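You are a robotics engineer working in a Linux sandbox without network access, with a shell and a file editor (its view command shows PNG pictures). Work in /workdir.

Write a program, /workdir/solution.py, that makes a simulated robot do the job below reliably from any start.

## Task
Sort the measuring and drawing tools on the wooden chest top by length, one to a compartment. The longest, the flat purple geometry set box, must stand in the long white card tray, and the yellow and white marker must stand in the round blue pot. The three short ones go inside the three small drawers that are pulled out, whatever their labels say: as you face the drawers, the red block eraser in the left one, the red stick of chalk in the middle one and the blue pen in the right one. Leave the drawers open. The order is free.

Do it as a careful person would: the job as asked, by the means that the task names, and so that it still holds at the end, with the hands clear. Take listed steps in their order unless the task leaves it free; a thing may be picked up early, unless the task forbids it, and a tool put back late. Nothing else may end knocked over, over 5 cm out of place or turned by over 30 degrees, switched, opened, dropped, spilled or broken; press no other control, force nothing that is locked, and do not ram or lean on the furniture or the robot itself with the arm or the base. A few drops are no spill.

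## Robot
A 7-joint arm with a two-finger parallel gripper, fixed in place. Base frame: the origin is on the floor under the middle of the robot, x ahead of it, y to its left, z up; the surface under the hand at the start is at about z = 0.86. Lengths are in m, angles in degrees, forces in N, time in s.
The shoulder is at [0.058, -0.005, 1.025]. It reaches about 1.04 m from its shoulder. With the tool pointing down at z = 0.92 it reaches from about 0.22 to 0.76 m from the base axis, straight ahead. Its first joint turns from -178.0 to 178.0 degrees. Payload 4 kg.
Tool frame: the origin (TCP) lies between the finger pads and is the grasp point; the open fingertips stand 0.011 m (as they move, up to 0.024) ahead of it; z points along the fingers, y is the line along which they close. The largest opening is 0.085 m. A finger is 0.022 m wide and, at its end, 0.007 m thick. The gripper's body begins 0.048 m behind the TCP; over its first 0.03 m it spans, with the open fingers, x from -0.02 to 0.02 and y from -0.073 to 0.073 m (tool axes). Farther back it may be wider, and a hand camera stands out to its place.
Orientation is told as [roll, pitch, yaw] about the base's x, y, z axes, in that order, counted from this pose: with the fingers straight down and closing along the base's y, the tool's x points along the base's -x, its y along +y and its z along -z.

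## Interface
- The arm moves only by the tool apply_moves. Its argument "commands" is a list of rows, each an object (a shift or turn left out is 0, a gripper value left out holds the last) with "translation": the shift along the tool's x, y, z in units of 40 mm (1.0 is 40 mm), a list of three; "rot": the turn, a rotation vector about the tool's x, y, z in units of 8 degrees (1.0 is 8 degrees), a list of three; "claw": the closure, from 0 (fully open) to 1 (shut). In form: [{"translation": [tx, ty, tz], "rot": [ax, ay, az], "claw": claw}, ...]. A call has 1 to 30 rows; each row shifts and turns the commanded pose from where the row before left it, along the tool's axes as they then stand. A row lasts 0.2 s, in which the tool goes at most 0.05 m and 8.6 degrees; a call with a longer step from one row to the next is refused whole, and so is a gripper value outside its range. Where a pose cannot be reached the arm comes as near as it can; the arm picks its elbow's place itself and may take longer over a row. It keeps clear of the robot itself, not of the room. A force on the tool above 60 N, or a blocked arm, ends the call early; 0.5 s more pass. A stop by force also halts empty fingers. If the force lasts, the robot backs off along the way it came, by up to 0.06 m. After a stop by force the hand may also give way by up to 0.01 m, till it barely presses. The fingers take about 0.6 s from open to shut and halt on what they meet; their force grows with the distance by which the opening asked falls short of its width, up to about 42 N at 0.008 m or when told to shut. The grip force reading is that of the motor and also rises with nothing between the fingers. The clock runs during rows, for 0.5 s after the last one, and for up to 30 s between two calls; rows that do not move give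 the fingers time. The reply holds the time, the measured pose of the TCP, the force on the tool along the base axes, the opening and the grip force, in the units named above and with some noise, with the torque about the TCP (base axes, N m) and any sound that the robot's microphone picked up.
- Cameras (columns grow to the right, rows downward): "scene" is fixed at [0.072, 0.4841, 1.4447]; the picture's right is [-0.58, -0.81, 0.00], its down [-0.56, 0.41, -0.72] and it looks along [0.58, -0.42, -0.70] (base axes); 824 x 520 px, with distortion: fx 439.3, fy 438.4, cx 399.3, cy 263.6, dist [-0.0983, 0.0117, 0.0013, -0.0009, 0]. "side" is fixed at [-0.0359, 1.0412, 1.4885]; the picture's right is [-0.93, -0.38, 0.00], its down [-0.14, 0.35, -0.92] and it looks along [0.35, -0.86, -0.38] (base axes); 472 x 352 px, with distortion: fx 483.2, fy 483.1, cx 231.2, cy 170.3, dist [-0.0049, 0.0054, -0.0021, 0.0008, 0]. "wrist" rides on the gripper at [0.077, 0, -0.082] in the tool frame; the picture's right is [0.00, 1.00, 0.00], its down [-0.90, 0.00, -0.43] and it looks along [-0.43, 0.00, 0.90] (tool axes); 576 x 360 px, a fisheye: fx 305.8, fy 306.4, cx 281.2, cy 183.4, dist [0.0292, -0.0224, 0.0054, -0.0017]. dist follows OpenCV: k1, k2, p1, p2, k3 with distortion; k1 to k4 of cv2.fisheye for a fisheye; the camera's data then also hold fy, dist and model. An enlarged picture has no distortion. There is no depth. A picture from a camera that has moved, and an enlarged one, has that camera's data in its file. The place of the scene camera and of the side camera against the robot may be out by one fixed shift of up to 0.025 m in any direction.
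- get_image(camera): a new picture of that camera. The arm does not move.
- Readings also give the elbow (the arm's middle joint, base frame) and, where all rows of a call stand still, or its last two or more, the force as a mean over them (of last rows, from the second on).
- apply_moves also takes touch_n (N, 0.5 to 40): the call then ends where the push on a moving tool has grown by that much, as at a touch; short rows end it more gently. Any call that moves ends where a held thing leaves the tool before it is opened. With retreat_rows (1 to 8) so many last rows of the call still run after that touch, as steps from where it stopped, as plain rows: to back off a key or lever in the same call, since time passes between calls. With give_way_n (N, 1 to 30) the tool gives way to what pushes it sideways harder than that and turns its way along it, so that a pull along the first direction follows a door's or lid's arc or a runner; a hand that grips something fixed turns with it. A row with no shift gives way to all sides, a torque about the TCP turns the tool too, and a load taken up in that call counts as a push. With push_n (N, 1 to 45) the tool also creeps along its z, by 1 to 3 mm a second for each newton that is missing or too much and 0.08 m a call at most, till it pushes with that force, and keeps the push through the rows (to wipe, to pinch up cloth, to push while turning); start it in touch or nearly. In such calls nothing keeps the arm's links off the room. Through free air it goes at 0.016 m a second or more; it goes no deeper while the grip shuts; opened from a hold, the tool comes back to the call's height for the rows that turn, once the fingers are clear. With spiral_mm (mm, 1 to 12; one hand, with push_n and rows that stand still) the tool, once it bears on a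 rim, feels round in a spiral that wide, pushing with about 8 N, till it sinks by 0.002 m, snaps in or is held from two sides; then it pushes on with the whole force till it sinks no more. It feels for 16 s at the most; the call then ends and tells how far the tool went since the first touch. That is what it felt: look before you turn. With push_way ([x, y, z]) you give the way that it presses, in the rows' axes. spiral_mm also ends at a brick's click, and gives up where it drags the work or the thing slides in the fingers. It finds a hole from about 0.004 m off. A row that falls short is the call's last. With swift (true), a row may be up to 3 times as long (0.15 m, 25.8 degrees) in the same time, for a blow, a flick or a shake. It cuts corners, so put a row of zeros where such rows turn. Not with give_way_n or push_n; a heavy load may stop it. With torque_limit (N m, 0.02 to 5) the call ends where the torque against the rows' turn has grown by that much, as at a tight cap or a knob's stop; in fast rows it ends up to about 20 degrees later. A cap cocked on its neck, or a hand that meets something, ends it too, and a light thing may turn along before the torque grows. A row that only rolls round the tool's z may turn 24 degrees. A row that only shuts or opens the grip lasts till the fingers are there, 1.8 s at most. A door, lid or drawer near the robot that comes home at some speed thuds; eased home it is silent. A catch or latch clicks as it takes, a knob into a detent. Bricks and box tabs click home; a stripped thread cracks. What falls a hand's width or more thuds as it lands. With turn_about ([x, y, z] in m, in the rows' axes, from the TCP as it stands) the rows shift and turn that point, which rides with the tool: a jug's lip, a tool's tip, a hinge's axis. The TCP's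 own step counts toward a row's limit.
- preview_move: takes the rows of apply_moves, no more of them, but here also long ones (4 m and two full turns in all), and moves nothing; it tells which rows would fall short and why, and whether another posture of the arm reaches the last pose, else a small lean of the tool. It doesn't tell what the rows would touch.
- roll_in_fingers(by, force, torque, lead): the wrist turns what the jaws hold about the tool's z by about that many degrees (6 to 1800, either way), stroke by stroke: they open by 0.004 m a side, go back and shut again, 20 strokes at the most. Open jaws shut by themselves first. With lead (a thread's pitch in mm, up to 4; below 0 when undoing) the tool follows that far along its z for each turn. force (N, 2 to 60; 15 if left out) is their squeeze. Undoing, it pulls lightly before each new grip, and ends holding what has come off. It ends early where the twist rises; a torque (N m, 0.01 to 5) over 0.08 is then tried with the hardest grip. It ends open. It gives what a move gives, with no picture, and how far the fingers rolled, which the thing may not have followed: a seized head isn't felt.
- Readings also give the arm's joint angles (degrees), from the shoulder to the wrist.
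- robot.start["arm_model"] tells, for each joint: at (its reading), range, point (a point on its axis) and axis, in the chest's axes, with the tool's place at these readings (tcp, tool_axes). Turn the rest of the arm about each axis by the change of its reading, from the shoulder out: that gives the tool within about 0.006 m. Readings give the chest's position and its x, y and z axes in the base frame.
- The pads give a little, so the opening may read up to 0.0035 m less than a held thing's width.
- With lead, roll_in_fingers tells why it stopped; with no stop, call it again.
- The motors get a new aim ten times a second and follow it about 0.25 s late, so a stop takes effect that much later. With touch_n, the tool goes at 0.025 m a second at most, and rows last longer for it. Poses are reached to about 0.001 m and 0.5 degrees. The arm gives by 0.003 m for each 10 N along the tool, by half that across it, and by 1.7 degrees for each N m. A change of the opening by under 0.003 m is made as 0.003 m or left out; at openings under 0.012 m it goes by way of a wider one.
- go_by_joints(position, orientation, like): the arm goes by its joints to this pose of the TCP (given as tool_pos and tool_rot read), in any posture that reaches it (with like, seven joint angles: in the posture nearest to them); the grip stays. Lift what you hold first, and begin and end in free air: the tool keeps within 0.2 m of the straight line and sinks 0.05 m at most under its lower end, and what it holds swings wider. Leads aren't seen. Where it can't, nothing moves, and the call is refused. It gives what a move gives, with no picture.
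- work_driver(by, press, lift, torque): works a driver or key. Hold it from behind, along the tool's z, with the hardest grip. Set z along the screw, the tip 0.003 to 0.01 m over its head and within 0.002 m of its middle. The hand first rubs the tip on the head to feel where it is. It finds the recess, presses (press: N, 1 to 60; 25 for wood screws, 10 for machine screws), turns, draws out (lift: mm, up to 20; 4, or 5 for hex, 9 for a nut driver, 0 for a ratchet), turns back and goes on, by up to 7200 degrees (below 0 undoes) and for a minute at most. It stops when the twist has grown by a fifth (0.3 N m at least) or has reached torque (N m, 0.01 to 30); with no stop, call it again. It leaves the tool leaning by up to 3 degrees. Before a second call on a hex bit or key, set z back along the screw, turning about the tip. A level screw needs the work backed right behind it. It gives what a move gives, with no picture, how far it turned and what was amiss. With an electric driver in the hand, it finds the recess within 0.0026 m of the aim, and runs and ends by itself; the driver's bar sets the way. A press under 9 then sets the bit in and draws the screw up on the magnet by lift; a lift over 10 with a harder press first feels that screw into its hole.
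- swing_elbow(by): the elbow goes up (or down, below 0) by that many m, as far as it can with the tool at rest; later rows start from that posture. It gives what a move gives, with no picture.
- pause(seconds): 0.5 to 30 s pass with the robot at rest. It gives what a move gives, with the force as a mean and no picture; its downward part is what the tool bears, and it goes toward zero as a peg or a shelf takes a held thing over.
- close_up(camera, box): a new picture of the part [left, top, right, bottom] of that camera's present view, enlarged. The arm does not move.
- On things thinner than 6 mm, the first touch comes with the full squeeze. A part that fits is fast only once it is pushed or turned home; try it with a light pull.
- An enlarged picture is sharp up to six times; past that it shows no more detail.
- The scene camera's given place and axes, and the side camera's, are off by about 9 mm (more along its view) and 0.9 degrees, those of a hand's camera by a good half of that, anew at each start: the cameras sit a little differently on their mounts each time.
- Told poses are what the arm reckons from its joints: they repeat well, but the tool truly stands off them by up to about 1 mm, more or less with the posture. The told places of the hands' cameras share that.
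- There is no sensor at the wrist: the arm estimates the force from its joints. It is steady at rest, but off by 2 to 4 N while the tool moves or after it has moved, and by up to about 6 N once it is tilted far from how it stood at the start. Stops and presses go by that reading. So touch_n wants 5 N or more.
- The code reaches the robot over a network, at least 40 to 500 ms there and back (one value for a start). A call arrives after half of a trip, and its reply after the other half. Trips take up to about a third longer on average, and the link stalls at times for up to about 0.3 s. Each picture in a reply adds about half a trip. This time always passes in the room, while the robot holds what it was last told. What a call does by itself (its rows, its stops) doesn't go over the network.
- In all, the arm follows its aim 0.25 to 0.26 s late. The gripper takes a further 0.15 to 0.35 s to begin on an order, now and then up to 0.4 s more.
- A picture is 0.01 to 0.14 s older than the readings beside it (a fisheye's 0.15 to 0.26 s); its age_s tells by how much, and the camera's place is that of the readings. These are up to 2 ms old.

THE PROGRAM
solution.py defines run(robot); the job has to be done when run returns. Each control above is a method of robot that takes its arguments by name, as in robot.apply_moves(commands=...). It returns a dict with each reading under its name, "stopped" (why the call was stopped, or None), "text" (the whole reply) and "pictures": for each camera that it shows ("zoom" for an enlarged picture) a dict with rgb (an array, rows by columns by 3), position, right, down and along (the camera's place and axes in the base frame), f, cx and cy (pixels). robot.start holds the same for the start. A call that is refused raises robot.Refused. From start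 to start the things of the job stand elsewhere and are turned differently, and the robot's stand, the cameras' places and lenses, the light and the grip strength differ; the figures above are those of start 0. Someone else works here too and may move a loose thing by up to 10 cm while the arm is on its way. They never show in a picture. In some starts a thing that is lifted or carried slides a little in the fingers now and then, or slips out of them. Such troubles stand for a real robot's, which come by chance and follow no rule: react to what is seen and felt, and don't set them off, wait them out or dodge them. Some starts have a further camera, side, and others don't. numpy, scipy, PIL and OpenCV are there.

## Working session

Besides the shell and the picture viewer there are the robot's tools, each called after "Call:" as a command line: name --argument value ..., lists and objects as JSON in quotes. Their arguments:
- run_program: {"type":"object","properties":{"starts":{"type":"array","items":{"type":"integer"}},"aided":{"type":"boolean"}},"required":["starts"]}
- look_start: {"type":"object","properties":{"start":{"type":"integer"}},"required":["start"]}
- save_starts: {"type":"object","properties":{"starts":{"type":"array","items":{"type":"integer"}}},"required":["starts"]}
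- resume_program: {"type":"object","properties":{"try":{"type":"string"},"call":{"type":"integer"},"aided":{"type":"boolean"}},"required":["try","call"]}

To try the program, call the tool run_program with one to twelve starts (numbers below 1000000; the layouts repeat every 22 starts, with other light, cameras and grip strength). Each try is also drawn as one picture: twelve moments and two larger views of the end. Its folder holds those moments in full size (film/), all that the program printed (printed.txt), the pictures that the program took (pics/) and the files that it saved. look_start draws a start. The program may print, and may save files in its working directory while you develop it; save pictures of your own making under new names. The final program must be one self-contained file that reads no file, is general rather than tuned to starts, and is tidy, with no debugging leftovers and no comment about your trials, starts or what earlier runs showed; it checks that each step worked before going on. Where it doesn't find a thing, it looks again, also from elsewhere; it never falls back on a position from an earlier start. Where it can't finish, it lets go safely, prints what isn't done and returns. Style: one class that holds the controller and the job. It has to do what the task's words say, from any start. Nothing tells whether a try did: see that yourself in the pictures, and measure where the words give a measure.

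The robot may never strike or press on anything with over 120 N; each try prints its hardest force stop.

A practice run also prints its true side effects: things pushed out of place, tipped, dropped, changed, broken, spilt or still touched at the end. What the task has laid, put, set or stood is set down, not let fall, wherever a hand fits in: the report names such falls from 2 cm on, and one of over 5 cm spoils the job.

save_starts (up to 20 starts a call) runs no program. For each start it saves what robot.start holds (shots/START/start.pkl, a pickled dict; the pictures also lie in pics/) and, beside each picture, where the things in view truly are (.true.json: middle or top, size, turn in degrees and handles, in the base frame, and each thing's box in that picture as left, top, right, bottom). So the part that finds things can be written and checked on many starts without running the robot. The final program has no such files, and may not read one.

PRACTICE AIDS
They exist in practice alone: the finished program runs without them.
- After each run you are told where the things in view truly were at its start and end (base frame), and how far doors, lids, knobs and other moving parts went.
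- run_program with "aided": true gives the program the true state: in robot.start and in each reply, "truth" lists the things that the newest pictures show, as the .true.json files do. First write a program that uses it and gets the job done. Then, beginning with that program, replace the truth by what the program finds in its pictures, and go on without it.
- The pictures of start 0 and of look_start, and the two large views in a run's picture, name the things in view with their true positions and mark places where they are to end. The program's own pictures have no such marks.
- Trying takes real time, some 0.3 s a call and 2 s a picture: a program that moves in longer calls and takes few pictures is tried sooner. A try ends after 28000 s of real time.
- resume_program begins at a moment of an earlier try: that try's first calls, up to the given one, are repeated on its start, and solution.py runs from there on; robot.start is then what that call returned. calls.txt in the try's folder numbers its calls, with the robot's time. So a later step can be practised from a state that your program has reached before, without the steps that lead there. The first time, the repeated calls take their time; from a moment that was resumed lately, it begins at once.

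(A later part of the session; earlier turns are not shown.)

Call:
run_program --starts '[100,101,102,103,104,105,106,107,108,109,110]'

```text
start 100: the program ran to its end; ended at 501 s after 224 calls; force stops 0; side effects: none; picture: runs/024_start100/film.png
truly, at the start (base frame, m): geometry set middle [0.587, 0.021, 0.872], turned 45.0 degrees; display tray middle [0.665, 0.163, 0.895], turned 118.0 degrees; red chalk middle [0.453, 0.236, 0.865], turned -81.0 degrees; red pompom drawer top [0.508, 0.463, 0.871], turned -45.0 degrees; red eraser middle [0.342, 0.388, 0.865], turned 3.0 degrees; red eraser drawer top [0.42, 0.551, 0.871], turned -45.0 degrees; marker middle [0.073, 0.498, 0.866], turned -97.0 degrees; blue pen pot middle [0.178, 0.56, 0.91], turned -56.0 degrees; blue pen middle [0.371, 0.206, 0.864], turned 33.0 degrees; pink chalk drawer middle [0.666, 0.443, 1.188], slid to 0.0 (shut 0.0, open 0.12); white chalk drawer middle [0.666, 0.443, 1.263], slid to 0.0 (shut 0.0, open 0.12); yellow chalk drawer middle [0.666, 0.443, 1.113], slid to 0.0 (shut 0.0, open 0.12); pink pompom drawer middle [0.577, 0.532, 1.188], slid to 0.0 (shut 0.0, open 0.12); white pompom drawer middle [0.577, 0.532, 1.263], slid to 0.0 (shut 0.0, open 0.12)
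truly, at the end (base frame, m): geometry set middle [0.657, 0.18, 0.964], turned 93.0 degrees; display tray middle [0.665, 0.163, 0.895], turned 118.0 degrees; red chalk middle [0.489, 0.443, 0.876], turned -45.0 degrees; red pompom drawer top [0.509, 0.463, 0.871], turned -45.0 degrees; red eraser middle [0.4, 0.532, 0.877], turned 135.0 degrees; red eraser drawer top [0.42, 0.551, 0.871], turned -45.0 degrees; marker middle [0.163, 0.574, 0.937], turned -118.0 degrees; blue pen pot middle [0.178, 0.56, 0.91], turned -56.0 degrees; blue pen middle [0.585, 0.376, 0.876], turned -21.0 degrees; red chalk drawer top [0.597, 0.375, 0.871], turned -45.0 degrees; pink pompom drawer middle [0.577, 0.532, 1.188], slid to 0.0 (shut 0.0, open 0.12); white pompom drawer middle [0.577, 0.532, 1.263], slid to 0.0 (shut 0.0, open 0.12); pink eraser drawer middle [0.489, 0.62, 1.188], slid to 0.0 (shut 0.0, open 0.12); yellow pompom drawer middle [0.577, 0.532, 1.113], slid to 0.0 (shut 0.0, open 0.12); white eraser drawer middle [0.489, 0.62, 1.263], slid to 0.0 (shut 0.0, open 0.12); yellow eraser drawer middle [0.489, 0.62, 1.113], slid to 0.0 (shut 0.0, open 0.12)
truly, parts that move: pink chalk drawer slides from 0 (shut) to 120 (open) mm: 0 at the start, 0 to 0 on the way, 0 at the end; white chalk drawer slides from 0 (shut) to 120 (open) mm: 0 at the start, 0 to 0 on the way, 0 at the end; yellow chalk drawer slides from 0 (shut) to 120 (open) mm: 0 at the start, 0 to 0 on the way, 0 at the end; pink pompom drawer slides from 0 (shut) to 120 (open) mm: 0 at the start, 0 to 0 on the way, 0 at the end; white pompom drawer slides from 0 (shut) to 120 (open) mm: 0 at the start, 0 to 0 on the way, 0 at the end; pink magnet drawer slides from 0 (shut) to 120 (open) mm: 0 at the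 start, 0 to 0 on the way, 0 at the end; yellow magnet drawer slides from 0 (shut) to 120 (open) mm: 0 at the start, 0 to 0 on the way, 0 at the end; white magnet drawer slides from 0 (shut) to 120 (open) mm: 0 at the start, 0 to 0 on the way, 0 at the end
Skipping a look: there is no clear route for the arm.

start 101: the program ran to its end; ended at 641 s after 272 calls; force stops 0; side effects: none; picture: runs/024_start101/film.png
truly, at the start (base frame, m): geometry set middle [0.552, -0.014, 0.872], turned 45.0 degrees; display tray middle [0.648, 0.128, 0.895], turned 118.0 degrees; red chalk middle [0.393, 0.224, 0.865], turned 50.0 degrees; red pompom drawer top [0.473, 0.427, 0.871], turned -45.0 degrees; red eraser middle [0.317, 0.317, 0.865], turned -68.0 degrees; red eraser drawer top [0.385, 0.516, 0.871], turned -45.0 degrees; marker middle [0.14, 0.454, 0.866], turned 30.0 degrees; blue pen pot middle [0.187, 0.568, 0.91], turned -40.0 degrees; blue pen middle [0.281, 0.209, 0.864], turned 25.0 degrees; red chalk drawer top [0.561, 0.339, 0.871], turned -45.0 degrees; pink chalk drawer middle [0.63, 0.408, 1.188], slid to 0.0 (shut 0.0, open 0.12); yellow chalk drawer middle [0.63, 0.408, 1.113], slid to 0.0 (shut 0.0, open 0.12); pink pompom drawer middle [0.542, 0.496, 1.188], slid to 0.0 (shut 0.0, open 0.12); yellow pompom drawer middle [0.542, 0.496, 1.113], slid to 0.0 (shut 0.0, open 0.12); white chalk drawer middle [0.63, 0.408, 1.263], slid to 0.0 (shut 0.0, open 0.12); green chalk drawer middle [0.63, 0.408, 1.038], slid to 0.0 (shut 0.0, open 0.12)
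truly, at the end (base frame, m): geometry set middle [0.636, 0.145, 0.964], turned 93.0 degrees; display tray middle [0.648, 0.128, 0.895], turned 118.0 degrees; red chalk middle [0.453, 0.409, 0.876], turned 134.0 degrees; red pompom drawer top [0.473, 0.428, 0.871], turned -45.0 degrees; red eraser middle [0.36, 0.488, 0.877], turned -45.0 degrees; red eraser drawer top [0.385, 0.516, 0.871], turned -45.0 degrees; marker middle [0.18, 0.587, 0.938], turned -148.0 degrees; blue pen pot middle [0.187, 0.568, 0.91], turned -40.0 degrees; blue pen middle [0.549, 0.339, 0.876], turned -22.0 degrees; red chalk drawer top [0.562, 0.339, 0.871], turned -45.0 degrees; pink pompom drawer middle [0.542, 0.496, 1.188], slid to 0.0 (shut 0.0, open 0.12); white pompom drawer middle [0.542, 0.496, 1.263], slid to 0.0 (shut 0.0, open 0.12); yellow pompom drawer middle [0.542, 0.496, 1.113], slid to 0.0 (shut 0.0, open 0.12); pink eraser drawer middle [0.454, 0.585, 1.188], slid to 0.0 (shut 0.0, open 0.12); white eraser drawer middle [0.454, 0.585, 1.263], slid to 0.0 (shut 0.0, open 0.12); yellow eraser drawer middle [0.454, 0.585, 1.113], slid to 0.0 (shut 0.0, open 0.12)
truly, parts that move: pink chalk drawer slides from 0 (shut) to 120 (open) mm: 0 at the start, 0 to 0 on the way, 0 at the end; yellow chalk drawer slides from 0 (shut) to 120 (open) mm: 0 at the start, 0 to 0 on the way, 0 at the end; pink pompom drawer slides from 0 (shut) to 120 (open) mm: 0 at the start, 0 to 0 on the way, 0 at the end; yellow pompom drawer slides from 0 (shut) to 120 (open) mm: 0 at the start, 0 to 0 on the way, 0 at the end; white chalk drawer slides from 0 (shut) to 120 (open) mm: 0 at the start, 0 to 0 on the way, 0 at the end; green chalk drawer slides from 0 (shut) to 120 (open) mm: 0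 at the start, 0 to 0 on the way, 0 at the end; red chalk drawer slides from 0 (shut) to 120 (open) mm: 120 at the start, 119.8 to 120 on the way, 119.8 at the end; yellow magnet drawer slides from 0 (shut) to 120 (open) mm: 0 at the start, 0 to 0 on the way, 0 at the end
Trying again: the eraser is not where it was.
Trying again: the pen slipped out of the fingers.

start 102: the program ran to its end; ended at 657 s after 268 calls; force stops 0; side effects: none; picture: runs/024_start102/film.png
truly, at the start (base frame, m): geometry set middle [0.38, -0.45, 0.872], turned 0.0 degrees; display tray middle [0.54, -0.445, 0.895], turned 95.0 degrees; red chalk middle [0.51, -0.206, 0.865], turned -173.0 degrees; red pompom drawer top [0.637, -0.082, 0.871], turned -90.0 degrees; red eraser middle [0.48, -0.099, 0.865], turned 70.0 degrees; red eraser drawer top [0.637, 0.043, 0.871], turned -90.0 degrees; marker middle [0.377, 0.104, 0.866], turned 92.0 degrees; blue pen pot middle [0.424, 0.319, 0.91], turned -97.0 degrees; blue pen middle [0.43, -0.146, 0.864], turned -171.0 degrees; red chalk drawer top [0.637, -0.207, 0.871], turned -90.0 degrees; pink peg drawer middle [0.734, 0.168, 1.188], slid to 0.0 (shut 0.0, open 0.12); yellow peg drawer middle [0.734, 0.168, 1.113], slid to 0.0 (shut 0.0, open 0.12); green thread reel middle [0.5, 0.35, 0.878], turned -90.0 degrees; white peg drawer middle [0.734, 0.168, 1.263], slid to 0.0 (shut 0.0, open 0.12); green peg drawer middle [0.734, 0.168, 1.038], slid to 0.0 (shut 0.0, open 0.12); pink bell drawer middle [0.734, 0.293, 1.188], slid to 0.0 (shut 0.0, open 0.12)
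truly, at the end (base frame, m): geometry set middle [0.542, -0.445, 0.964], turned -72.0 degrees; display tray middle [0.54, -0.445, 0.895], turned 95.0 degrees; red chalk middle [0.61, -0.087, 0.876], turned -90.0 degrees; red pompom drawer top [0.637, -0.082, 0.871], turned -90.0 degrees; red eraser middle [0.61, 0.041, 0.877], turned 90.0 degrees; red eraser drawer top [0.637, 0.043, 0.871], turned -90.0 degrees; marker middle [0.428, 0.34, 0.937], turned 161.0 degrees; blue pen pot middle [0.424, 0.319, 0.91], turned -97.0 degrees; blue pen middle [0.638, -0.196, 0.876], turned 114.0 degrees; red chalk drawer top [0.637, -0.207, 0.871], turned -90.0 degrees; pink eraser drawer middle [0.734, 0.043, 1.188], slid to 0.0 (shut 0.0, open 0.12); white eraser drawer middle [0.734, 0.043, 1.263], slid to 0.0 (shut 0.0, open 0.12); pink pompom drawer middle [0.734, -0.082, 1.188], slid to 0.0 (shut 0.0, open 0.12); yellow eraser drawer middle [0.734, 0.043, 1.113], slid to 0.0 (shut 0.0, open 0.12); white pompom drawer middle [0.734, -0.082, 1.263], slid to 0.0 (shut 0.0, open 0.12); yellow pompom drawer middle [0.734, -0.082, 1.113], slid to 0.0 (shut 0.0, open 0.12)
truly, parts that move: pink peg drawer slides from 0 (shut) to 120 (open) mm: 0 at the start, 0 to 0 on the way, 0 at the end; yellow peg drawer slides from 0 (shut) to 120 (open) mm: 0 at the start, 0 to 0 on the way, 0 at the end; white peg drawer slides from 0 (shut) to 120 (open) mm: 0 at the start, 0 to 0 on the way, 0 at the end; green peg drawer slides from 0 (shut) to 120 (open) mm: 0 at the start, 0 to 0 on the way, 0 at the end; pink bell drawer slides from 0 (shut) to 120 (open) mm: 0 at the start, 0 to 0 on the way, 0 at the end; yellow eraser drawer slides from 0 (shut) to 120 (open) mm: 0 at the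 start, 0 to 0 on the way, 0 at the end; red eraser drawer slides from 0 (shut) to 120 (open) mm: 120 at the start, 120 to 120 on the way, 120 at the end; pink eraser drawer slides from 0 (shut) to 120 (open) mm: 0 at the start, 0 to 0 on the way, 0 at the end
Trying again: the eraser is not where it was.

start 103: the program ran to its end; ended at 601 s after 239 calls; force stops 0; side effects: none; picture: runs/024_start103/film.png
truly, at the start (base frame, m): geometry set middle [0.587, -0.049, 0.872], turned 45.0 degrees; display tray middle [0.807, 0.008, 0.895], turned 142.0 degrees; red chalk middle [0.483, 0.196, 0.865], turned -54.0 degrees; red pompom drawer top [0.509, 0.392, 0.871], turned -45.0 degrees; red eraser middle [0.393, 0.249, 0.865], turned 144.0 degrees; red eraser drawer top [0.42, 0.48, 0.871], turned -45.0 degrees; marker middle [0.24, 0.587, 0.866], turned 22.0 degrees; blue pen pot middle [0.103, 0.446, 0.91], turned -170.0 degrees; blue pen middle [0.335, 0.154, 0.864], turned -137.0 degrees; red chalk drawer top [0.597, 0.303, 0.871], turned -45.0 degrees; green thread reel middle [0.106, 0.601, 0.878], turned -45.0 degrees; pink peg drawer middle [0.401, 0.638, 1.188], slid to 0.0 (shut 0.0, open 0.12); yellow peg drawer middle [0.401, 0.638, 1.113], slid to 0.0 (shut 0.0, open 0.12); red eraser drawer middle [0.404, 0.464, 0.888], slid to 0.12 (shut 0.0, open 0.12); white peg drawer middle [0.401, 0.638, 1.263], slid to 0.0 (shut 0.0, open 0.12); green peg drawer middle [0.401, 0.638, 1.038], slid to 0.0 (shut 0.0, open 0.12)
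truly, at the end (base frame, m): geometry set middle [0.807, 0.009, 0.964], turned -26.0 degrees; display tray middle [0.807, 0.008, 0.895], turned 141.0 degrees; red chalk middle [0.489, 0.372, 0.876], turned -45.0 degrees; red pompom drawer top [0.509, 0.392, 0.871], turned -45.0 degrees; red eraser middle [0.394, 0.455, 0.877], turned 135.0 degrees; red eraser drawer top [0.42, 0.48, 0.871], turned -45.0 degrees; marker middle [0.084, 0.459, 0.938], turned -134.0 degrees; blue pen pot middle [0.103, 0.446, 0.91], turned -170.0 degrees; blue pen middle [0.588, 0.314, 0.876], turned 160.0 degrees; red chalk drawer top [0.597, 0.304, 0.871], turned -45.0 degrees; pink eraser drawer middle [0.489, 0.549, 1.188], slid to 0.0 (shut 0.0, open 0.12); white eraser drawer middle [0.489, 0.549, 1.263], slid to 0.0 (shut 0.0, open 0.12); yellow eraser drawer middle [0.489, 0.549, 1.113], slid to 0.0 (shut 0.0, open 0.12); pink pompom drawer middle [0.578, 0.461, 1.188], slid to 0.0 (shut 0.0, open 0.12); white pompom drawer middle [0.578, 0.461, 1.263], slid to 0.0 (shut 0.0, open 0.12); black eraser drawer middle [0.489, 0.549, 1.338], slid to 0.0 (shut 0.0, open 0.12)
truly, parts that move: pink peg drawer slides from 0 (shut) to 120 (open) mm: 0 at the start, 0 to 0 on the way, 0 at the end; yellow peg drawer slides from 0 (shut) to 120 (open) mm: 0 at the start, 0 to 0 on the way, 0 at the end; red eraser drawer slides from 0 (shut) to 120 (open) mm: 120 at the start, 119.9 to 120 on the way, 119.9 at the end; white peg drawer slides from 0 (shut) to 120 (open) mm: 0 at the start, 0 to 0 on the way, 0 at the end; green peg drawer slides from 0 (shut) to 120 (open) mm: 0 at the start, 0 to 0 on the way, 0 at the end; pink eraser drawer slides from 0 (shut) to 120 (open) mm: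 0 at the start, 0 to 0 on the way, 0 at the end; yellow eraser drawer slides from 0 (shut) to 120 (open) mm: 0 at the start, 0 to 0 on the way, 0 at the end; pink pompom drawer slides from 0 (shut) to 120 (open) mm: 0 at the start, 0 to 0 on the way, 0 at the end
Trying again: the eraser is not where it was.
Skipping a look: there is no clear route for the arm.

start 104: the program ran to its end; ended at 669 s after 274 calls; force stops 0; side effects: none; picture: runs/024_start104/film.png
truly, at the start (base frame, m): geometry set middle [0.587, -0.12, 0.872], turned 45.0 degrees; display tray middle [0.725, 0.019, 0.895], turned 139.0 degrees; red chalk middle [0.477, 0.137, 0.865], turned 36.0 degrees; red pompom drawer top [0.508, 0.321, 0.871], turned -45.0 degrees; red eraser middle [0.368, 0.278, 0.865], turned -142.0 degrees; red eraser drawer top [0.42, 0.41, 0.871], turned -45.0 degrees; marker middle [0.24, 0.492, 0.866], turned 57.0 degrees; blue pen pot middle [0.105, 0.368, 0.91], turned 58.0 degrees; blue pen middle [0.317, 0.178, 0.864], turned -7.0 degrees; red chalk drawer top [0.597, 0.233, 0.871], turned -45.0 degrees; red chalk drawer middle [0.581, 0.217, 0.888], slid to 0.12 (shut 0.0, open 0.12); pink chalk drawer middle [0.666, 0.302, 1.188], slid to 0.0 (shut 0.0, open 0.12); yellow chalk drawer middle [0.666, 0.302, 1.113], slid to 0.0 (shut 0.0, open 0.12); white chalk drawer middle [0.666, 0.302, 1.263], slid to 0.0 (shut 0.0, open 0.12); red pompom drawer middle [0.493, 0.306, 0.888], slid to 0.12 (shut 0.0, open 0.12); pink magnet drawer middle [0.754, 0.214, 1.188], slid to 0.0 (shut 0.0, open 0.12)
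truly, at the end (base frame, m): geometry set middle [0.724, 0.018, 0.964], turned -29.0 degrees; display tray middle [0.725, 0.019, 0.895], turned 139.0 degrees; red chalk middle [0.489, 0.302, 0.876], turned -45.0 degrees; red pompom drawer top [0.509, 0.321, 0.871], turned -45.0 degrees; red eraser middle [0.399, 0.389, 0.877], turned -45.0 degrees; red eraser drawer top [0.42, 0.41, 0.871], turned -45.0 degrees; marker middle [0.083, 0.373, 0.939], turned 71.0 degrees; blue pen pot middle [0.105, 0.368, 0.91], turned 58.0 degrees; blue pen middle [0.588, 0.243, 0.876], turned 159.0 degrees; red chalk drawer top [0.597, 0.233, 0.871], turned -45.0 degrees; pink eraser drawer middle [0.489, 0.479, 1.188], slid to 0.0 (shut 0.0, open 0.12); white eraser drawer middle [0.489, 0.479, 1.263], slid to 0.0 (shut 0.0, open 0.12); yellow eraser drawer middle [0.489, 0.479, 1.113], slid to 0.0 (shut 0.0, open 0.12); pink peg drawer middle [0.401, 0.567, 1.188], slid to 0.0 (shut 0.0, open 0.12); white peg drawer middle [0.401, 0.567, 1.263], slid to 0.0 (shut 0.0, open 0.12); pink pompom drawer middle [0.577, 0.39, 1.188], slid to 0.0 (shut 0.0, open 0.12)
truly, parts that move: red chalk drawer slides from 0 (shut) to 120 (open) mm: 120 at the start, 119.9 to 120 on the way, 119.9 at the end; pink chalk drawer slides from 0 (shut) to 120 (open) mm: 0 at the start, 0 to 0 on the way, 0 at the end; yellow chalk drawer slides from 0 (shut) to 120 (open) mm: 0 at the start, 0 to 0 on the way, 0 at the end; white chalk drawer slides from 0 (shut) to 120 (open) mm: 0 at the start, 0 to 0 on the way, 0 at the end; red pompom drawer slides from 0 (shut) to 120 (open) mm: 120 at the start, 119.9 to 120 on the way, 119.9 at the end; pink magnet drawer slides from 0 (shut) to 120 (open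) mm: 0 at the start, 0 to 0 on the way, 0 at the end; yellow magnet drawer slides from 0 (shut) to 120 (open) mm: 0 at the start, 0 to 0 on the way, 0 at the end; green chalk drawer slides from 0 (shut) to 120 (open) mm: 0 at the start, 0 to 0 on the way, 0 at the end
Trying again: the eraser is not where it was.
Skipping a look: there is no clear route for the arm.

start 105: the program ran to its end; ended at 549 s after 227 calls; force stops 0; side effects: none; picture: runs/024_start105/film.png
truly, at the start (base frame, m): geometry set middle [0.622, -0.014, 0.872], turned 45.0 degrees; display tray middle [0.827, 0.019, 0.895], turned -29.0 degrees; red chalk middle [0.476, 0.292, 0.865], turned 50.0 degrees; red pompom drawer top [0.544, 0.427, 0.871], turned -45.0 degrees; red eraser middle [0.399, 0.337, 0.865], turned -169.0 degrees; red eraser drawer top [0.455, 0.516, 0.871], turned -45.0 degrees; marker middle [0.204, 0.332, 0.866], turned -134.0 degrees; blue pen pot middle [0.305, 0.499, 0.91], turned 7.0 degrees; blue pen middle [0.344, 0.217, 0.864], turned 65.0 degrees; red chalk drawer top [0.632, 0.339, 0.871], turned -45.0 degrees; pink eraser drawer middle [0.524, 0.585, 1.188], slid to 0.0 (shut 0.0, open 0.12); white eraser drawer middle [0.524, 0.585, 1.263], slid to 0.0 (shut 0.0, open 0.12); yellow eraser drawer middle [0.524, 0.585, 1.113], slid to 0.0 (shut 0.0, open 0.12); red eraser drawer middle [0.439, 0.5, 0.888], slid to 0.12 (shut 0.0, open 0.12); pink pompom drawer middle [0.613, 0.496, 1.188], slid to 0.0 (shut 0.0, open 0.12); white pompom drawer middle [0.613, 0.496, 1.263], slid to 0.0 (shut 0.0, open 0.12)
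truly, at the end (base frame, m): geometry set middle [0.827, 0.018, 0.964], turned -29.0 degrees; display tray middle [0.827, 0.019, 0.895], turned -29.0 degrees; red chalk middle [0.526, 0.407, 0.876], turned 135.0 degrees; red pompom drawer top [0.544, 0.427, 0.871], turned -45.0 degrees; red eraser middle [0.436, 0.495, 0.877], turned -46.0 degrees; red eraser drawer top [0.455, 0.516, 0.871], turned -45.0 degrees; marker middle [0.302, 0.52, 0.937], turned 13.0 degrees; blue pen pot middle [0.305, 0.499, 0.91], turned 7.0 degrees; blue pen middle [0.622, 0.339, 0.876], turned -21.0 degrees; red chalk drawer top [0.632, 0.339, 0.871], turned -45.0 degrees; pink eraser drawer middle [0.524, 0.585, 1.188], slid to 0.0 (shut 0.0, open 0.12); white eraser drawer middle [0.524, 0.585, 1.263], slid to 0.0 (shut 0.0, open 0.12); pink pompom drawer middle [0.613, 0.496, 1.188], slid to 0.0 (shut 0.0, open 0.12); yellow eraser drawer middle [0.524, 0.585, 1.113], slid to 0.0 (shut 0.0, open 0.12); white pompom drawer middle [0.613, 0.496, 1.263], slid to 0.0 (shut 0.0, open 0.12); yellow pompom drawer middle [0.613, 0.496, 1.113], slid to 0.0 (shut 0.0, open 0.12)
truly, parts that move: pink eraser drawer slides from 0 (shut) to 120 (open) mm: 0 at the start, 0 to 0 on the way, 0 at the end; white eraser drawer slides from 0 (shut) to 120 (open) mm: 0 at the start, 0 to 0 on the way, 0 at the end; yellow eraser drawer slides from 0 (shut) to 120 (open) mm: 0 at the start, 0 to 0 on the way, 0 at the end; red eraser drawer slides from 0 (shut) to 120 (open) mm: 120 at the start, 119.8 to 120 on the way, 119.8 at the end; pink pompom drawer slides from 0 (shut) to 120 (open) mm: 0 at the start, 0 to 0 on the way, 0 at the end; white pompom drawer slides from 0 (shut) to 120 (open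) mm: 0 at the start, 0 to 0 on the way, 0 at the end; yellow pompom drawer slides from 0 (shut) to 120 (open) mm: 0 at the start, 0 to 0 on the way, 0 at the end; red pompom drawer slides from 0 (shut) to 120 (open) mm: 120 at the start, 119.9 to 120 on the way, 119.9 at the end

start 106: the program ran to its end; ended at 661 s after 276 calls; force stops 0; side effects: none; picture: runs/024_start106/film.png
truly, at the start (base frame, m): geometry set middle [0.587, -0.049, 0.872], turned 45.0 degrees; display tray middle [0.648, 0.101, 0.895], turned -49.0 degrees; red chalk middle [0.472, 0.214, 0.865], turned 130.0 degrees; red pompom drawer top [0.508, 0.392, 0.871], turned -45.0 degrees; red eraser middle [0.35, 0.335, 0.865], turned 19.0 degrees; red eraser drawer top [0.42, 0.48, 0.871], turned -45.0 degrees; marker middle [0.223, 0.343, 0.866], turned -141.0 degrees; blue pen pot middle [0.057, 0.45, 0.91], turned 101.0 degrees; blue pen middle [0.37, 0.197, 0.864], turned 115.0 degrees; red chalk drawer top [0.597, 0.304, 0.871], turned -45.0 degrees; red chalk drawer middle [0.581, 0.288, 0.888], slid to 0.12 (shut 0.0, open 0.12)
truly, at the end (base frame, m): geometry set middle [0.649, 0.102, 0.964], turned -37.0 degrees; display tray middle [0.648, 0.101, 0.895], turned -49.0 degrees; red chalk middle [0.491, 0.373, 0.876], turned 135.0 degrees; red pompom drawer top [0.508, 0.392, 0.871], turned -45.0 degrees; red eraser middle [0.402, 0.461, 0.877], turned -45.0 degrees; red eraser drawer top [0.42, 0.48, 0.871], turned -45.0 degrees; marker middle [0.039, 0.462, 0.938], turned 56.0 degrees; blue pen pot middle [0.057, 0.45, 0.91], turned 101.0 degrees; blue pen middle [0.61, 0.295, 0.876], turned 111.0 degrees; red chalk drawer top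 [0.597, 0.304, 0.871], turned -45.0 degrees; pink eraser drawer middle [0.489, 0.549, 1.188], slid to 0.0 (shut 0.0, open 0.12); white eraser drawer middle [0.489, 0.549, 1.263], slid to 0.0 (shut 0.0, open 0.12); pink pompom drawer middle [0.577, 0.461, 1.188], slid to 0.0 (shut 0.0, open 0.12); yellow eraser drawer middle [0.489, 0.549, 1.113], slid to 0.0 (shut 0.0, open 0.12); white pompom drawer middle [0.577, 0.461, 1.263], slid to 0.0 (shut 0.0, open 0.12); yellow pompom drawer middle [0.577, 0.461, 1.113], slid to 0.0 (shut 0.0, open 0.12)
truly, parts that move: red chalk drawer slides from 0 (shut) to 120 (open) mm: 120 at the start, 119.8 to 120 on the way, 119.8 at the end; pink magnet drawer slides from 0 (shut) to 120 (open) mm: 0 at the start, 0 to 0 on the way, 0 at the end; yellow magnet drawer slides from 0 (shut) to 120 (open) mm: 0 at the start, 0 to 0 on the way, 0 at the end; pink chalk drawer slides from 0 (shut) to 120 (open) mm: 0 at the start, 0 to 0 on the way, 0 at the end; white magnet drawer slides from 0 (shut) to 120 (open) mm: 0 at the start, 0 to 0 on the way, 0 at the end; yellow chalk drawer slides from 0 (shut) to 120 (open) mm: 0 at the start, 0 to 0 on the way, 0 at the end; white chalk drawer slides from 0 (shut) to 120 (open) mm: 0 at the start, 0 to 0 on the way, 0 at the end; green chalk drawer slides from 0 (shut) to 120 (open) mm: 0 at the start, 0 to 0 on the way, 0 at the end
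Trying again: the chalk is not where it was.
Skipping a look: there is no clear route for the arm.

start 107: the program ran to its end; ended at 718 s after 286 calls; force stops 0; side effects: none; picture: runs/024_start107/film.png
truly, at the start (base frame, m): geometry set middle [0.622, -0.014, 0.872], turned 45.0 degrees; display tray middle [0.766, 0.11, 0.895], turned -43.0 degrees; red chalk middle [0.49, 0.222, 0.865], turned -60.0 degrees; red pompom drawer top [0.544, 0.427, 0.871], turned -45.0 degrees; red eraser middle [0.387, 0.371, 0.865], turned -51.0 degrees; red eraser drawer top [0.455, 0.516, 0.871], turned -45.0 degrees; marker middle [0.103, 0.461, 0.866], turned 26.0 degrees; blue pen pot middle [0.283, 0.504, 0.91], turned 134.0 degrees; blue pen middle [0.357, 0.231, 0.864], turned 129.0 degrees; red chalk drawer top [0.632, 0.339, 0.871], turned -45.0 degrees
truly, at the end (base frame, m): geometry set middle [0.764, 0.113, 0.964], turned -31.0 degrees; display tray middle [0.766, 0.11, 0.895], turned -43.0 degrees; red chalk middle [0.523, 0.407, 0.876], turned -45.0 degrees; red pompom drawer top [0.544, 0.428, 0.871], turned -45.0 degrees; red eraser middle [0.428, 0.488, 0.877], turned -45.0 degrees; red eraser drawer top [0.455, 0.516, 0.871], turned -45.0 degrees; marker middle [0.284, 0.527, 0.938], turned 146.0 degrees; blue pen pot middle [0.283, 0.504, 0.91], turned 134.0 degrees; blue pen middle [0.642, 0.331, 0.876], turned 111.0 degrees; red chalk drawer top [0.632, 0.339, 0.871], turned -45.0 degrees; pink eraser drawer middle [0.524, 0.585, 1.188], slid to 0.0 (shut 0.0, open 0.12); white eraser drawer middle [0.524, 0.585, 1.263], slid to 0.0 (shut 0.0, open 0.12); pink pompom drawer middle [0.613, 0.496, 1.188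], slid to 0.0 (shut 0.0, open 0.12); yellow eraser drawer middle [0.524, 0.585, 1.113], slid to 0.0 (shut 0.0, open 0.12); white pompom drawer middle [0.613, 0.496, 1.263], slid to 0.0 (shut 0.0, open 0.12); yellow pompom drawer middle [0.613, 0.496, 1.113], slid to 0.0 (shut 0.0, open 0.12)
truly, parts that move: yellow chalk drawer slides from 0 (shut) to 120 (open) mm: 0 at the start, 0 to 0 on the way, 0 at the end; pink chalk drawer slides from 0 (shut) to 120 (open) mm: 0 at the start, 0 to 0 on the way, 0 at the end; yellow magnet drawer slides from 0 (shut) to 120 (open) mm: 0 at the start, 0 to 0 on the way, 0 at the end; green chalk drawer slides from 0 (shut) to 120 (open) mm: 0 at the start, 0 to 0 on the way, 0 at the end; pink magnet drawer slides from 0 (shut) to 120 (open) mm: 0 at the start, 0 to 0 on the way, 0 at the end; green magnet drawer slides from 0 (shut) to 120 (open) mm: 0 at the start, 0 to 0 on the way, 0 at the end; white chalk drawer slides from 0 (shut) to 120 (open) mm: 0 at the start, 0 to 0 on the way, 0 at the end; yellow eraser drawer slides from 0 (shut) to 120 (open) mm: 0 at the start, 0 to 0 on the way, 0 at the end
Trying again: the pen slipped out of the fingers.
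Trying again: the pen slipped out of the fingers.

start 108: the program ran to its end; ended at 539 s after 228 calls; force stops 0; side effects: none; picture: runs/024_start108/film.png
truly, at the start (base frame, m): geometry set middle [0.552, -0.085, 0.872], turned 45.0 degrees; display tray middle [0.669, 0.043, 0.895], turned 173.0 degrees; red chalk middle [0.453, 0.185, 0.865], turned 70.0 degrees; red pompom drawer top [0.473, 0.357, 0.871], turned -45.0 degrees; red eraser middle [0.385, 0.237, 0.865], turned -50.0 degrees; red eraser drawer top [0.385, 0.445, 0.871], turned -45.0 degrees; marker middle [0.201, 0.361, 0.866], turned -1.0 degrees; blue pen pot middle [0.015, 0.426, 0.91], turned -91.0 degrees; blue pen middle [0.366, 0.172, 0.864], turned -136.0 degrees; red chalk drawer top [0.561, 0.268, 0.871], turned -45.0 degrees; pink chalk drawer middle [0.63, 0.337, 1.188], slid to 0.0 (shut 0.0, open 0.12); pink magnet drawer middle [0.719, 0.249, 1.188], slid to 0.0 (shut 0.0, open 0.12); white chalk drawer middle [0.63, 0.337, 1.263], slid to 0.0 (shut 0.0, open 0.12); white magnet drawer middle [0.719, 0.249, 1.263], slid to 0.0 (shut 0.0, open 0.12); yellow chalk drawer middle [0.63, 0.337, 1.113], slid to 0.0 (shut 0.0, open 0.12); yellow magnet drawer middle [0.719, 0.249, 1.113], slid to 0.0 (shut 0.0, open 0.12)
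truly, at the end (base frame, m): geometry set middle [0.669, 0.042, 0.964], turned -31.0 degrees; display tray middle [0.669, 0.043, 0.895], turned 173.0 degrees; red chalk middle [0.459, 0.343, 0.876], turned 135.0 degrees; red pompom drawer top [0.473, 0.357, 0.871], turned -45.0 degrees; red eraser middle [0.36, 0.42, 0.877], turned -45.0 degrees; red eraser drawer top [0.385, 0.445, 0.871], turned -45.0 degrees; marker middle [-0.007, 0.428, 0.938], turned 46.0 degrees; blue pen pot middle [0.015, 0.426, 0.91], turned -91.0 degrees; blue pen middle [0.548, 0.272, 0.876], turned 159.0 degrees; red chalk drawer top [0.561, 0.268, 0.871], turned -45.0 degrees; pink eraser drawer middle [0.454, 0.514, 1.188], slid to 0.0 (shut 0.0, open 0.12); white eraser drawer middle [0.454, 0.514, 1.263], slid to 0.0 (shut 0.0, open 0.12); pink pompom drawer middle [0.542, 0.426, 1.188], slid to 0.0 (shut 0.0, open 0.12); yellow eraser drawer middle [0.454, 0.514, 1.113], slid to 0.0 (shut 0.0, open 0.12); white pompom drawer middle [0.542, 0.426, 1.263], slid to 0.0 (shut 0.0, open 0.12); yellow pompom drawer middle [0.542, 0.426, 1.113], slid to 0.0 (shut 0.0, open 0.12)
truly, parts that move: pink chalk drawer slides from 0 (shut) to 120 (open) mm: 0 at the start, 0 to 0 on the way, 0 at the end; pink magnet drawer slides from 0 (shut) to 120 (open) mm: 0 at the start, 0 to 0 on the way, 0 at the end; white chalk drawer slides from 0 (shut) to 120 (open) mm: 0 at the start, 0 to 0 on the way, 0 at the end; white magnet drawer slides from 0 (shut) to 120 (open) mm: 0 at the start, 0 to 0 on the way, 0 at the end; yellow chalk drawer slides from 0 (shut) to 120 (open) mm: 0 at the start, 0 to 0 on the way, 0 at the end; yellow magnet drawer slides from 0 (shut) to 120 (open) mm: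 0 at the start, 0 to 0 on the way, 0 at the end; red chalk drawer slides from 0 (shut) to 120 (open) mm: 120 at the start, 120 to 120 on the way, 120 at the end; green chalk drawer slides from 0 (shut) to 120 (open) mm: 0 at the start, 0 to 0 on the way, 0 at the end
Skipping a look: there is no clear route for the arm.

start 109: the program ran to its end; ended at 738 s after 309 calls; force stops 0; side effects: none; picture: runs/024_start109/film.png
truly, at the start (base frame, m): geometry set middle [0.552, -0.014, 0.872], turned 45.0 degrees; display tray middle [0.662, 0.136, 0.895], turned 159.0 degrees; red chalk middle [0.42, 0.198, 0.865], turned -118.0 degrees; red pompom drawer top [0.473, 0.427, 0.871], turned -45.0 degrees; red eraser middle [0.359, 0.362, 0.865], turned -112.0 degrees; red eraser drawer top [0.385, 0.516, 0.871], turned -45.0 degrees; marker middle [0.096, 0.366, 0.866], turned -131.0 degrees; blue pen pot middle [0.189, 0.604, 0.91], turned 176.0 degrees; blue pen middle [0.317, 0.238, 0.864], turned 135.0 degrees; red chalk drawer top [0.561, 0.339, 0.871], turned -45.0 degrees; pink chalk drawer middle [0.63, 0.408, 1.188], slid to 0.0 (shut 0.0, open 0.12); white chalk drawer middle [0.63, 0.408, 1.263], slid to 0.0 (shut 0.0, open 0.12); pink magnet drawer middle [0.719, 0.32, 1.188], slid to 0.0 (shut 0.0, open 0.12); yellow chalk drawer middle [0.63, 0.408, 1.113], slid to 0.0 (shut 0.0, open 0.12); white magnet drawer middle [0.719, 0.32, 1.263], slid to 0.0 (shut 0.0, open 0.12); black chalk drawer middle [0.63, 0.408, 1.338], slid to 0.0 (shut 0.0, open 0.12)
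truly, at the end (base frame, m): geometry set middle [0.662, 0.137, 0.964], turned -22.0 degrees; display tray middle [0.662, 0.136, 0.895], turned 159.0 degrees; red chalk middle [0.45, 0.41, 0.876], turned -45.0 degrees; red pompom drawer top [0.473, 0.427, 0.871], turned -45.0 degrees; red eraser middle [0.363, 0.496, 0.877], turned -45.0 degrees; red eraser drawer top [0.385, 0.516, 0.871], turned -45.0 degrees; marker middle [0.191, 0.626, 0.938], turned 7.0 degrees; blue pen pot middle [0.189, 0.604, 0.91], turned 176.0 degrees; blue pen middle [0.546, 0.343, 0.876], turned 159.0 degrees; red chalk drawer top [0.562, 0.339, 0.871], turned -45.0 degrees; pink pompom drawer middle [0.542, 0.496, 1.188], slid to 0.0 (shut 0.0, open 0.12); white pompom drawer middle [0.542, 0.496, 1.263], slid to 0.0 (shut 0.0, open 0.12); pink eraser drawer middle [0.454, 0.585, 1.188], slid to 0.0 (shut 0.0, open 0.12); yellow pompom drawer middle [0.542, 0.496, 1.113], slid to 0.0 (shut 0.0, open 0.12); white eraser drawer middle [0.454, 0.585, 1.263], slid to 0.0 (shut 0.0, open 0.12); yellow eraser drawer middle [0.454, 0.585, 1.113], slid to 0.0 (shut 0.0, open 0.12)
truly, parts that move: pink chalk drawer slides from 0 (shut) to 120 (open) mm: 0 at the start, 0 to 0 on the way, 0 at the end; white chalk drawer slides from 0 (shut) to 120 (open) mm: 0 at the start, 0 to 0 on the way, 0 at the end; pink magnet drawer slides from 0 (shut) to 120 (open) mm: 0 at the start, 0 to 0 on the way, 0 at the end; yellow chalk drawer slides from 0 (shut) to 120 (open) mm: 0 at the start, 0 to 0 on the way, 0 at the end; white magnet drawer slides from 0 (shut) to 120 (open) mm: 0 at the start, 0 to 0 on the way, 0 at the end; black chalk drawer slides from 0 (shut) to 120 (open) mm: 0 at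 the start, 0 to 0 on the way, 0 at the end; yellow magnet drawer slides from 0 (shut) to 120 (open) mm: 0 at the start, 0 to 0 on the way, 0 at the end; green magnet drawer slides from 0 (shut) to 120 (open) mm: 0 at the start, 0 to 0 on the way, 0 at the end
Skipping a look: there is no clear route for the arm.
Trying again: the pen slipped out of the fingers.
Trying again: the pen slipped out of the fingers.

start 110: the program ran to its end; ended at 564 s after 240 calls; force stops 0; side effects: none; picture: runs/024_start110/film.png
truly, at the start (base frame, m): geometry set middle [0.33, -0.4, 0.872], turned 0.0 degrees; display tray middle [0.511, -0.355, 0.895], turned -134.0 degrees; red chalk middle [0.425, -0.152, 0.865], turned 63.0 degrees; red pompom drawer top [0.587, -0.033, 0.871], turned -90.0 degrees; red eraser middle [0.4, -0.011, 0.865], turned -18.0 degrees; marker middle [0.399, 0.205, 0.866], turned -80.0 degrees; blue pen pot middle [0.413, 0.315, 0.91], turned 44.0 degrees; blue pen middle [0.323, -0.061, 0.864], turned -98.0 degrees; red chalk drawer top [0.587, -0.158, 0.871], turned -90.0 degrees; pink pompom drawer middle [0.684, -0.033, 1.188], slid to 0.0 (shut 0.0, open 0.12); yellow pompom drawer middle [0.684, -0.033, 1.113], slid to 0.0 (shut 0.0, open 0.12); pink chalk drawer middle [0.684, -0.158, 1.188], slid to 0.0 (shut 0.0, open 0.12); yellow chalk drawer middle [0.684, -0.158, 1.113], slid to 0.0 (shut 0.0, open 0.12); red pompom drawer middle [0.564, -0.033, 0.888], slid to 0.12 (shut 0.0, open 0.12); white pompom drawer middle [0.684, -0.033, 1.263], slid to 0.0 (shut 0.0, open 0.12); green pompom drawer middle [0.684, -0.033, 1.038], slid to 0.0 (shut 0.0, open 0.12)
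truly, at the end (base frame, m): geometry set middle [0.513, -0.355, 0.964], turned 22.0 degrees; display tray middle [0.511, -0.355, 0.895], turned -134.0 degrees; red chalk middle [0.562, -0.037, 0.876], turned 90.0 degrees; red pompom drawer top [0.587, -0.033, 0.871], turned -90.0 degrees; red eraser middle [0.553, 0.091, 0.877], turned 91.0 degrees; red eraser drawer top [0.587, 0.092, 0.871], turned -90.0 degrees; marker middle [0.412, 0.336, 0.937], turned -165.0 degrees; blue pen pot middle [0.413, 0.315, 0.91], turned 44.0 degrees; blue pen middle [0.59, -0.145, 0.876], turned 114.0 degrees; red chalk drawer top [0.587, -0.158, 0.871], turned -90.0 degrees; pink pompom drawer middle [0.684, -0.033, 1.188], slid to 0.0 (shut 0.0, open 0.12); pink eraser drawer middle [0.684, 0.092, 1.188], slid to 0.0 (shut 0.0, open 0.12); white pompom drawer middle [0.684, -0.033, 1.263], slid to 0.0 (shut 0.0, open 0.12); white eraser drawer middle [0.684, 0.092, 1.263], slid to 0.0 (shut 0.0, open 0.12); yellow pompom drawer middle [0.684, -0.033, 1.113], slid to 0.0 (shut 0.0, open 0.12); yellow eraser drawer middle [0.684, 0.092, 1.113], slid to 0.0 (shut 0.0, open 0.12)
truly, parts that move: pink pompom drawer slides from 0 (shut) to 120 (open) mm: 0 at the start, 0 to 0 on the way, 0 at the end; yellow pompom drawer slides from 0 (shut) to 120 (open) mm: 0 at the start, 0 to 0 on the way, 0 at the end; pink chalk drawer slides from 0 (shut) to 120 (open) mm: 0 at the start, 0 to 0 on the way, 0 at the end; yellow chalk drawer slides from 0 (shut) to 120 (open) mm: 0 at the start, 0 to 0 on the way, 0 at the end; red pompom drawer slides from 0 (shut) to 120 (open) mm: 120 at the start, 119.4 to 120 on the way, 119.4 at the end; white pompom drawer slides from 0 (shut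) to 120 (open) mm: 0 at the start, 0 to 0 on the way, 0 at the end; green pompom drawer slides from 0 (shut) to 120 (open) mm: 0 at the start, 0 to 0 on the way, 0 at the end; yellow magnet drawer slides from 0 (shut) to 120 (open) mm: 0 at the start, 0 to 0 on the way, 0 at the end
```

View /workdir/runs/024_start109/film.png

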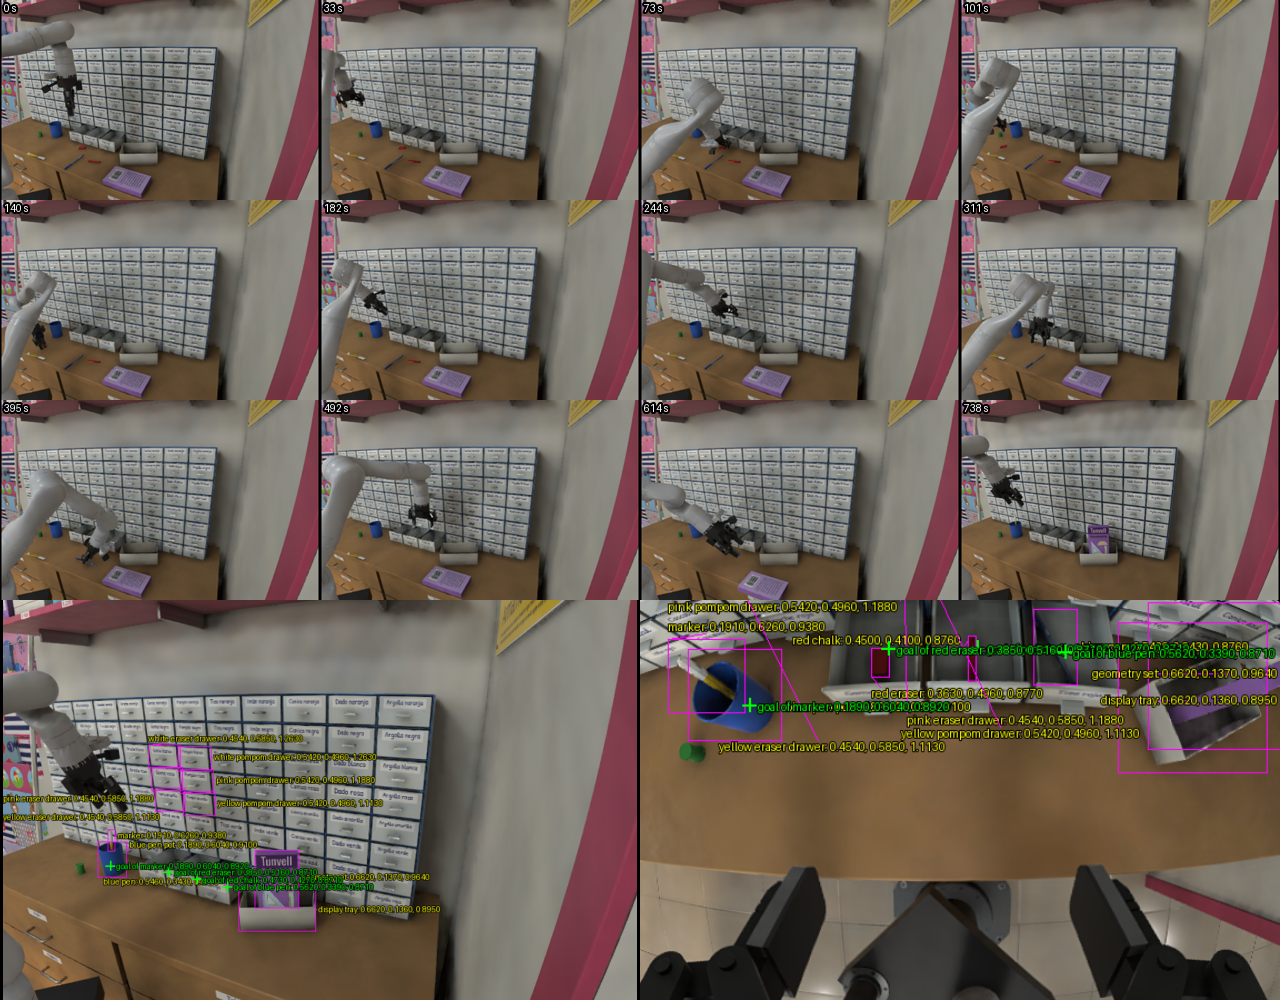

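```bash
cd /workdir && cp solution.py final_v1.py && ls runs/024_start109 && head -5 runs/024_start109/calls.txt && cat runs/024_start109/printed.txt
```

```text
calls.txt
film
film.png
pics
printed.txt
solution.py
1 5.1 s go_by_joints
2 7.7 s go_by_joints
3 9.9 s go_by_joints
4 13.1 s go_by_joints
5 14.2 s pause
Skipping a look: there is no clear route for the arm.
Trying again: the pen slipped out of the fingers.
Trying again: the pen slipped out of the fingers.
```

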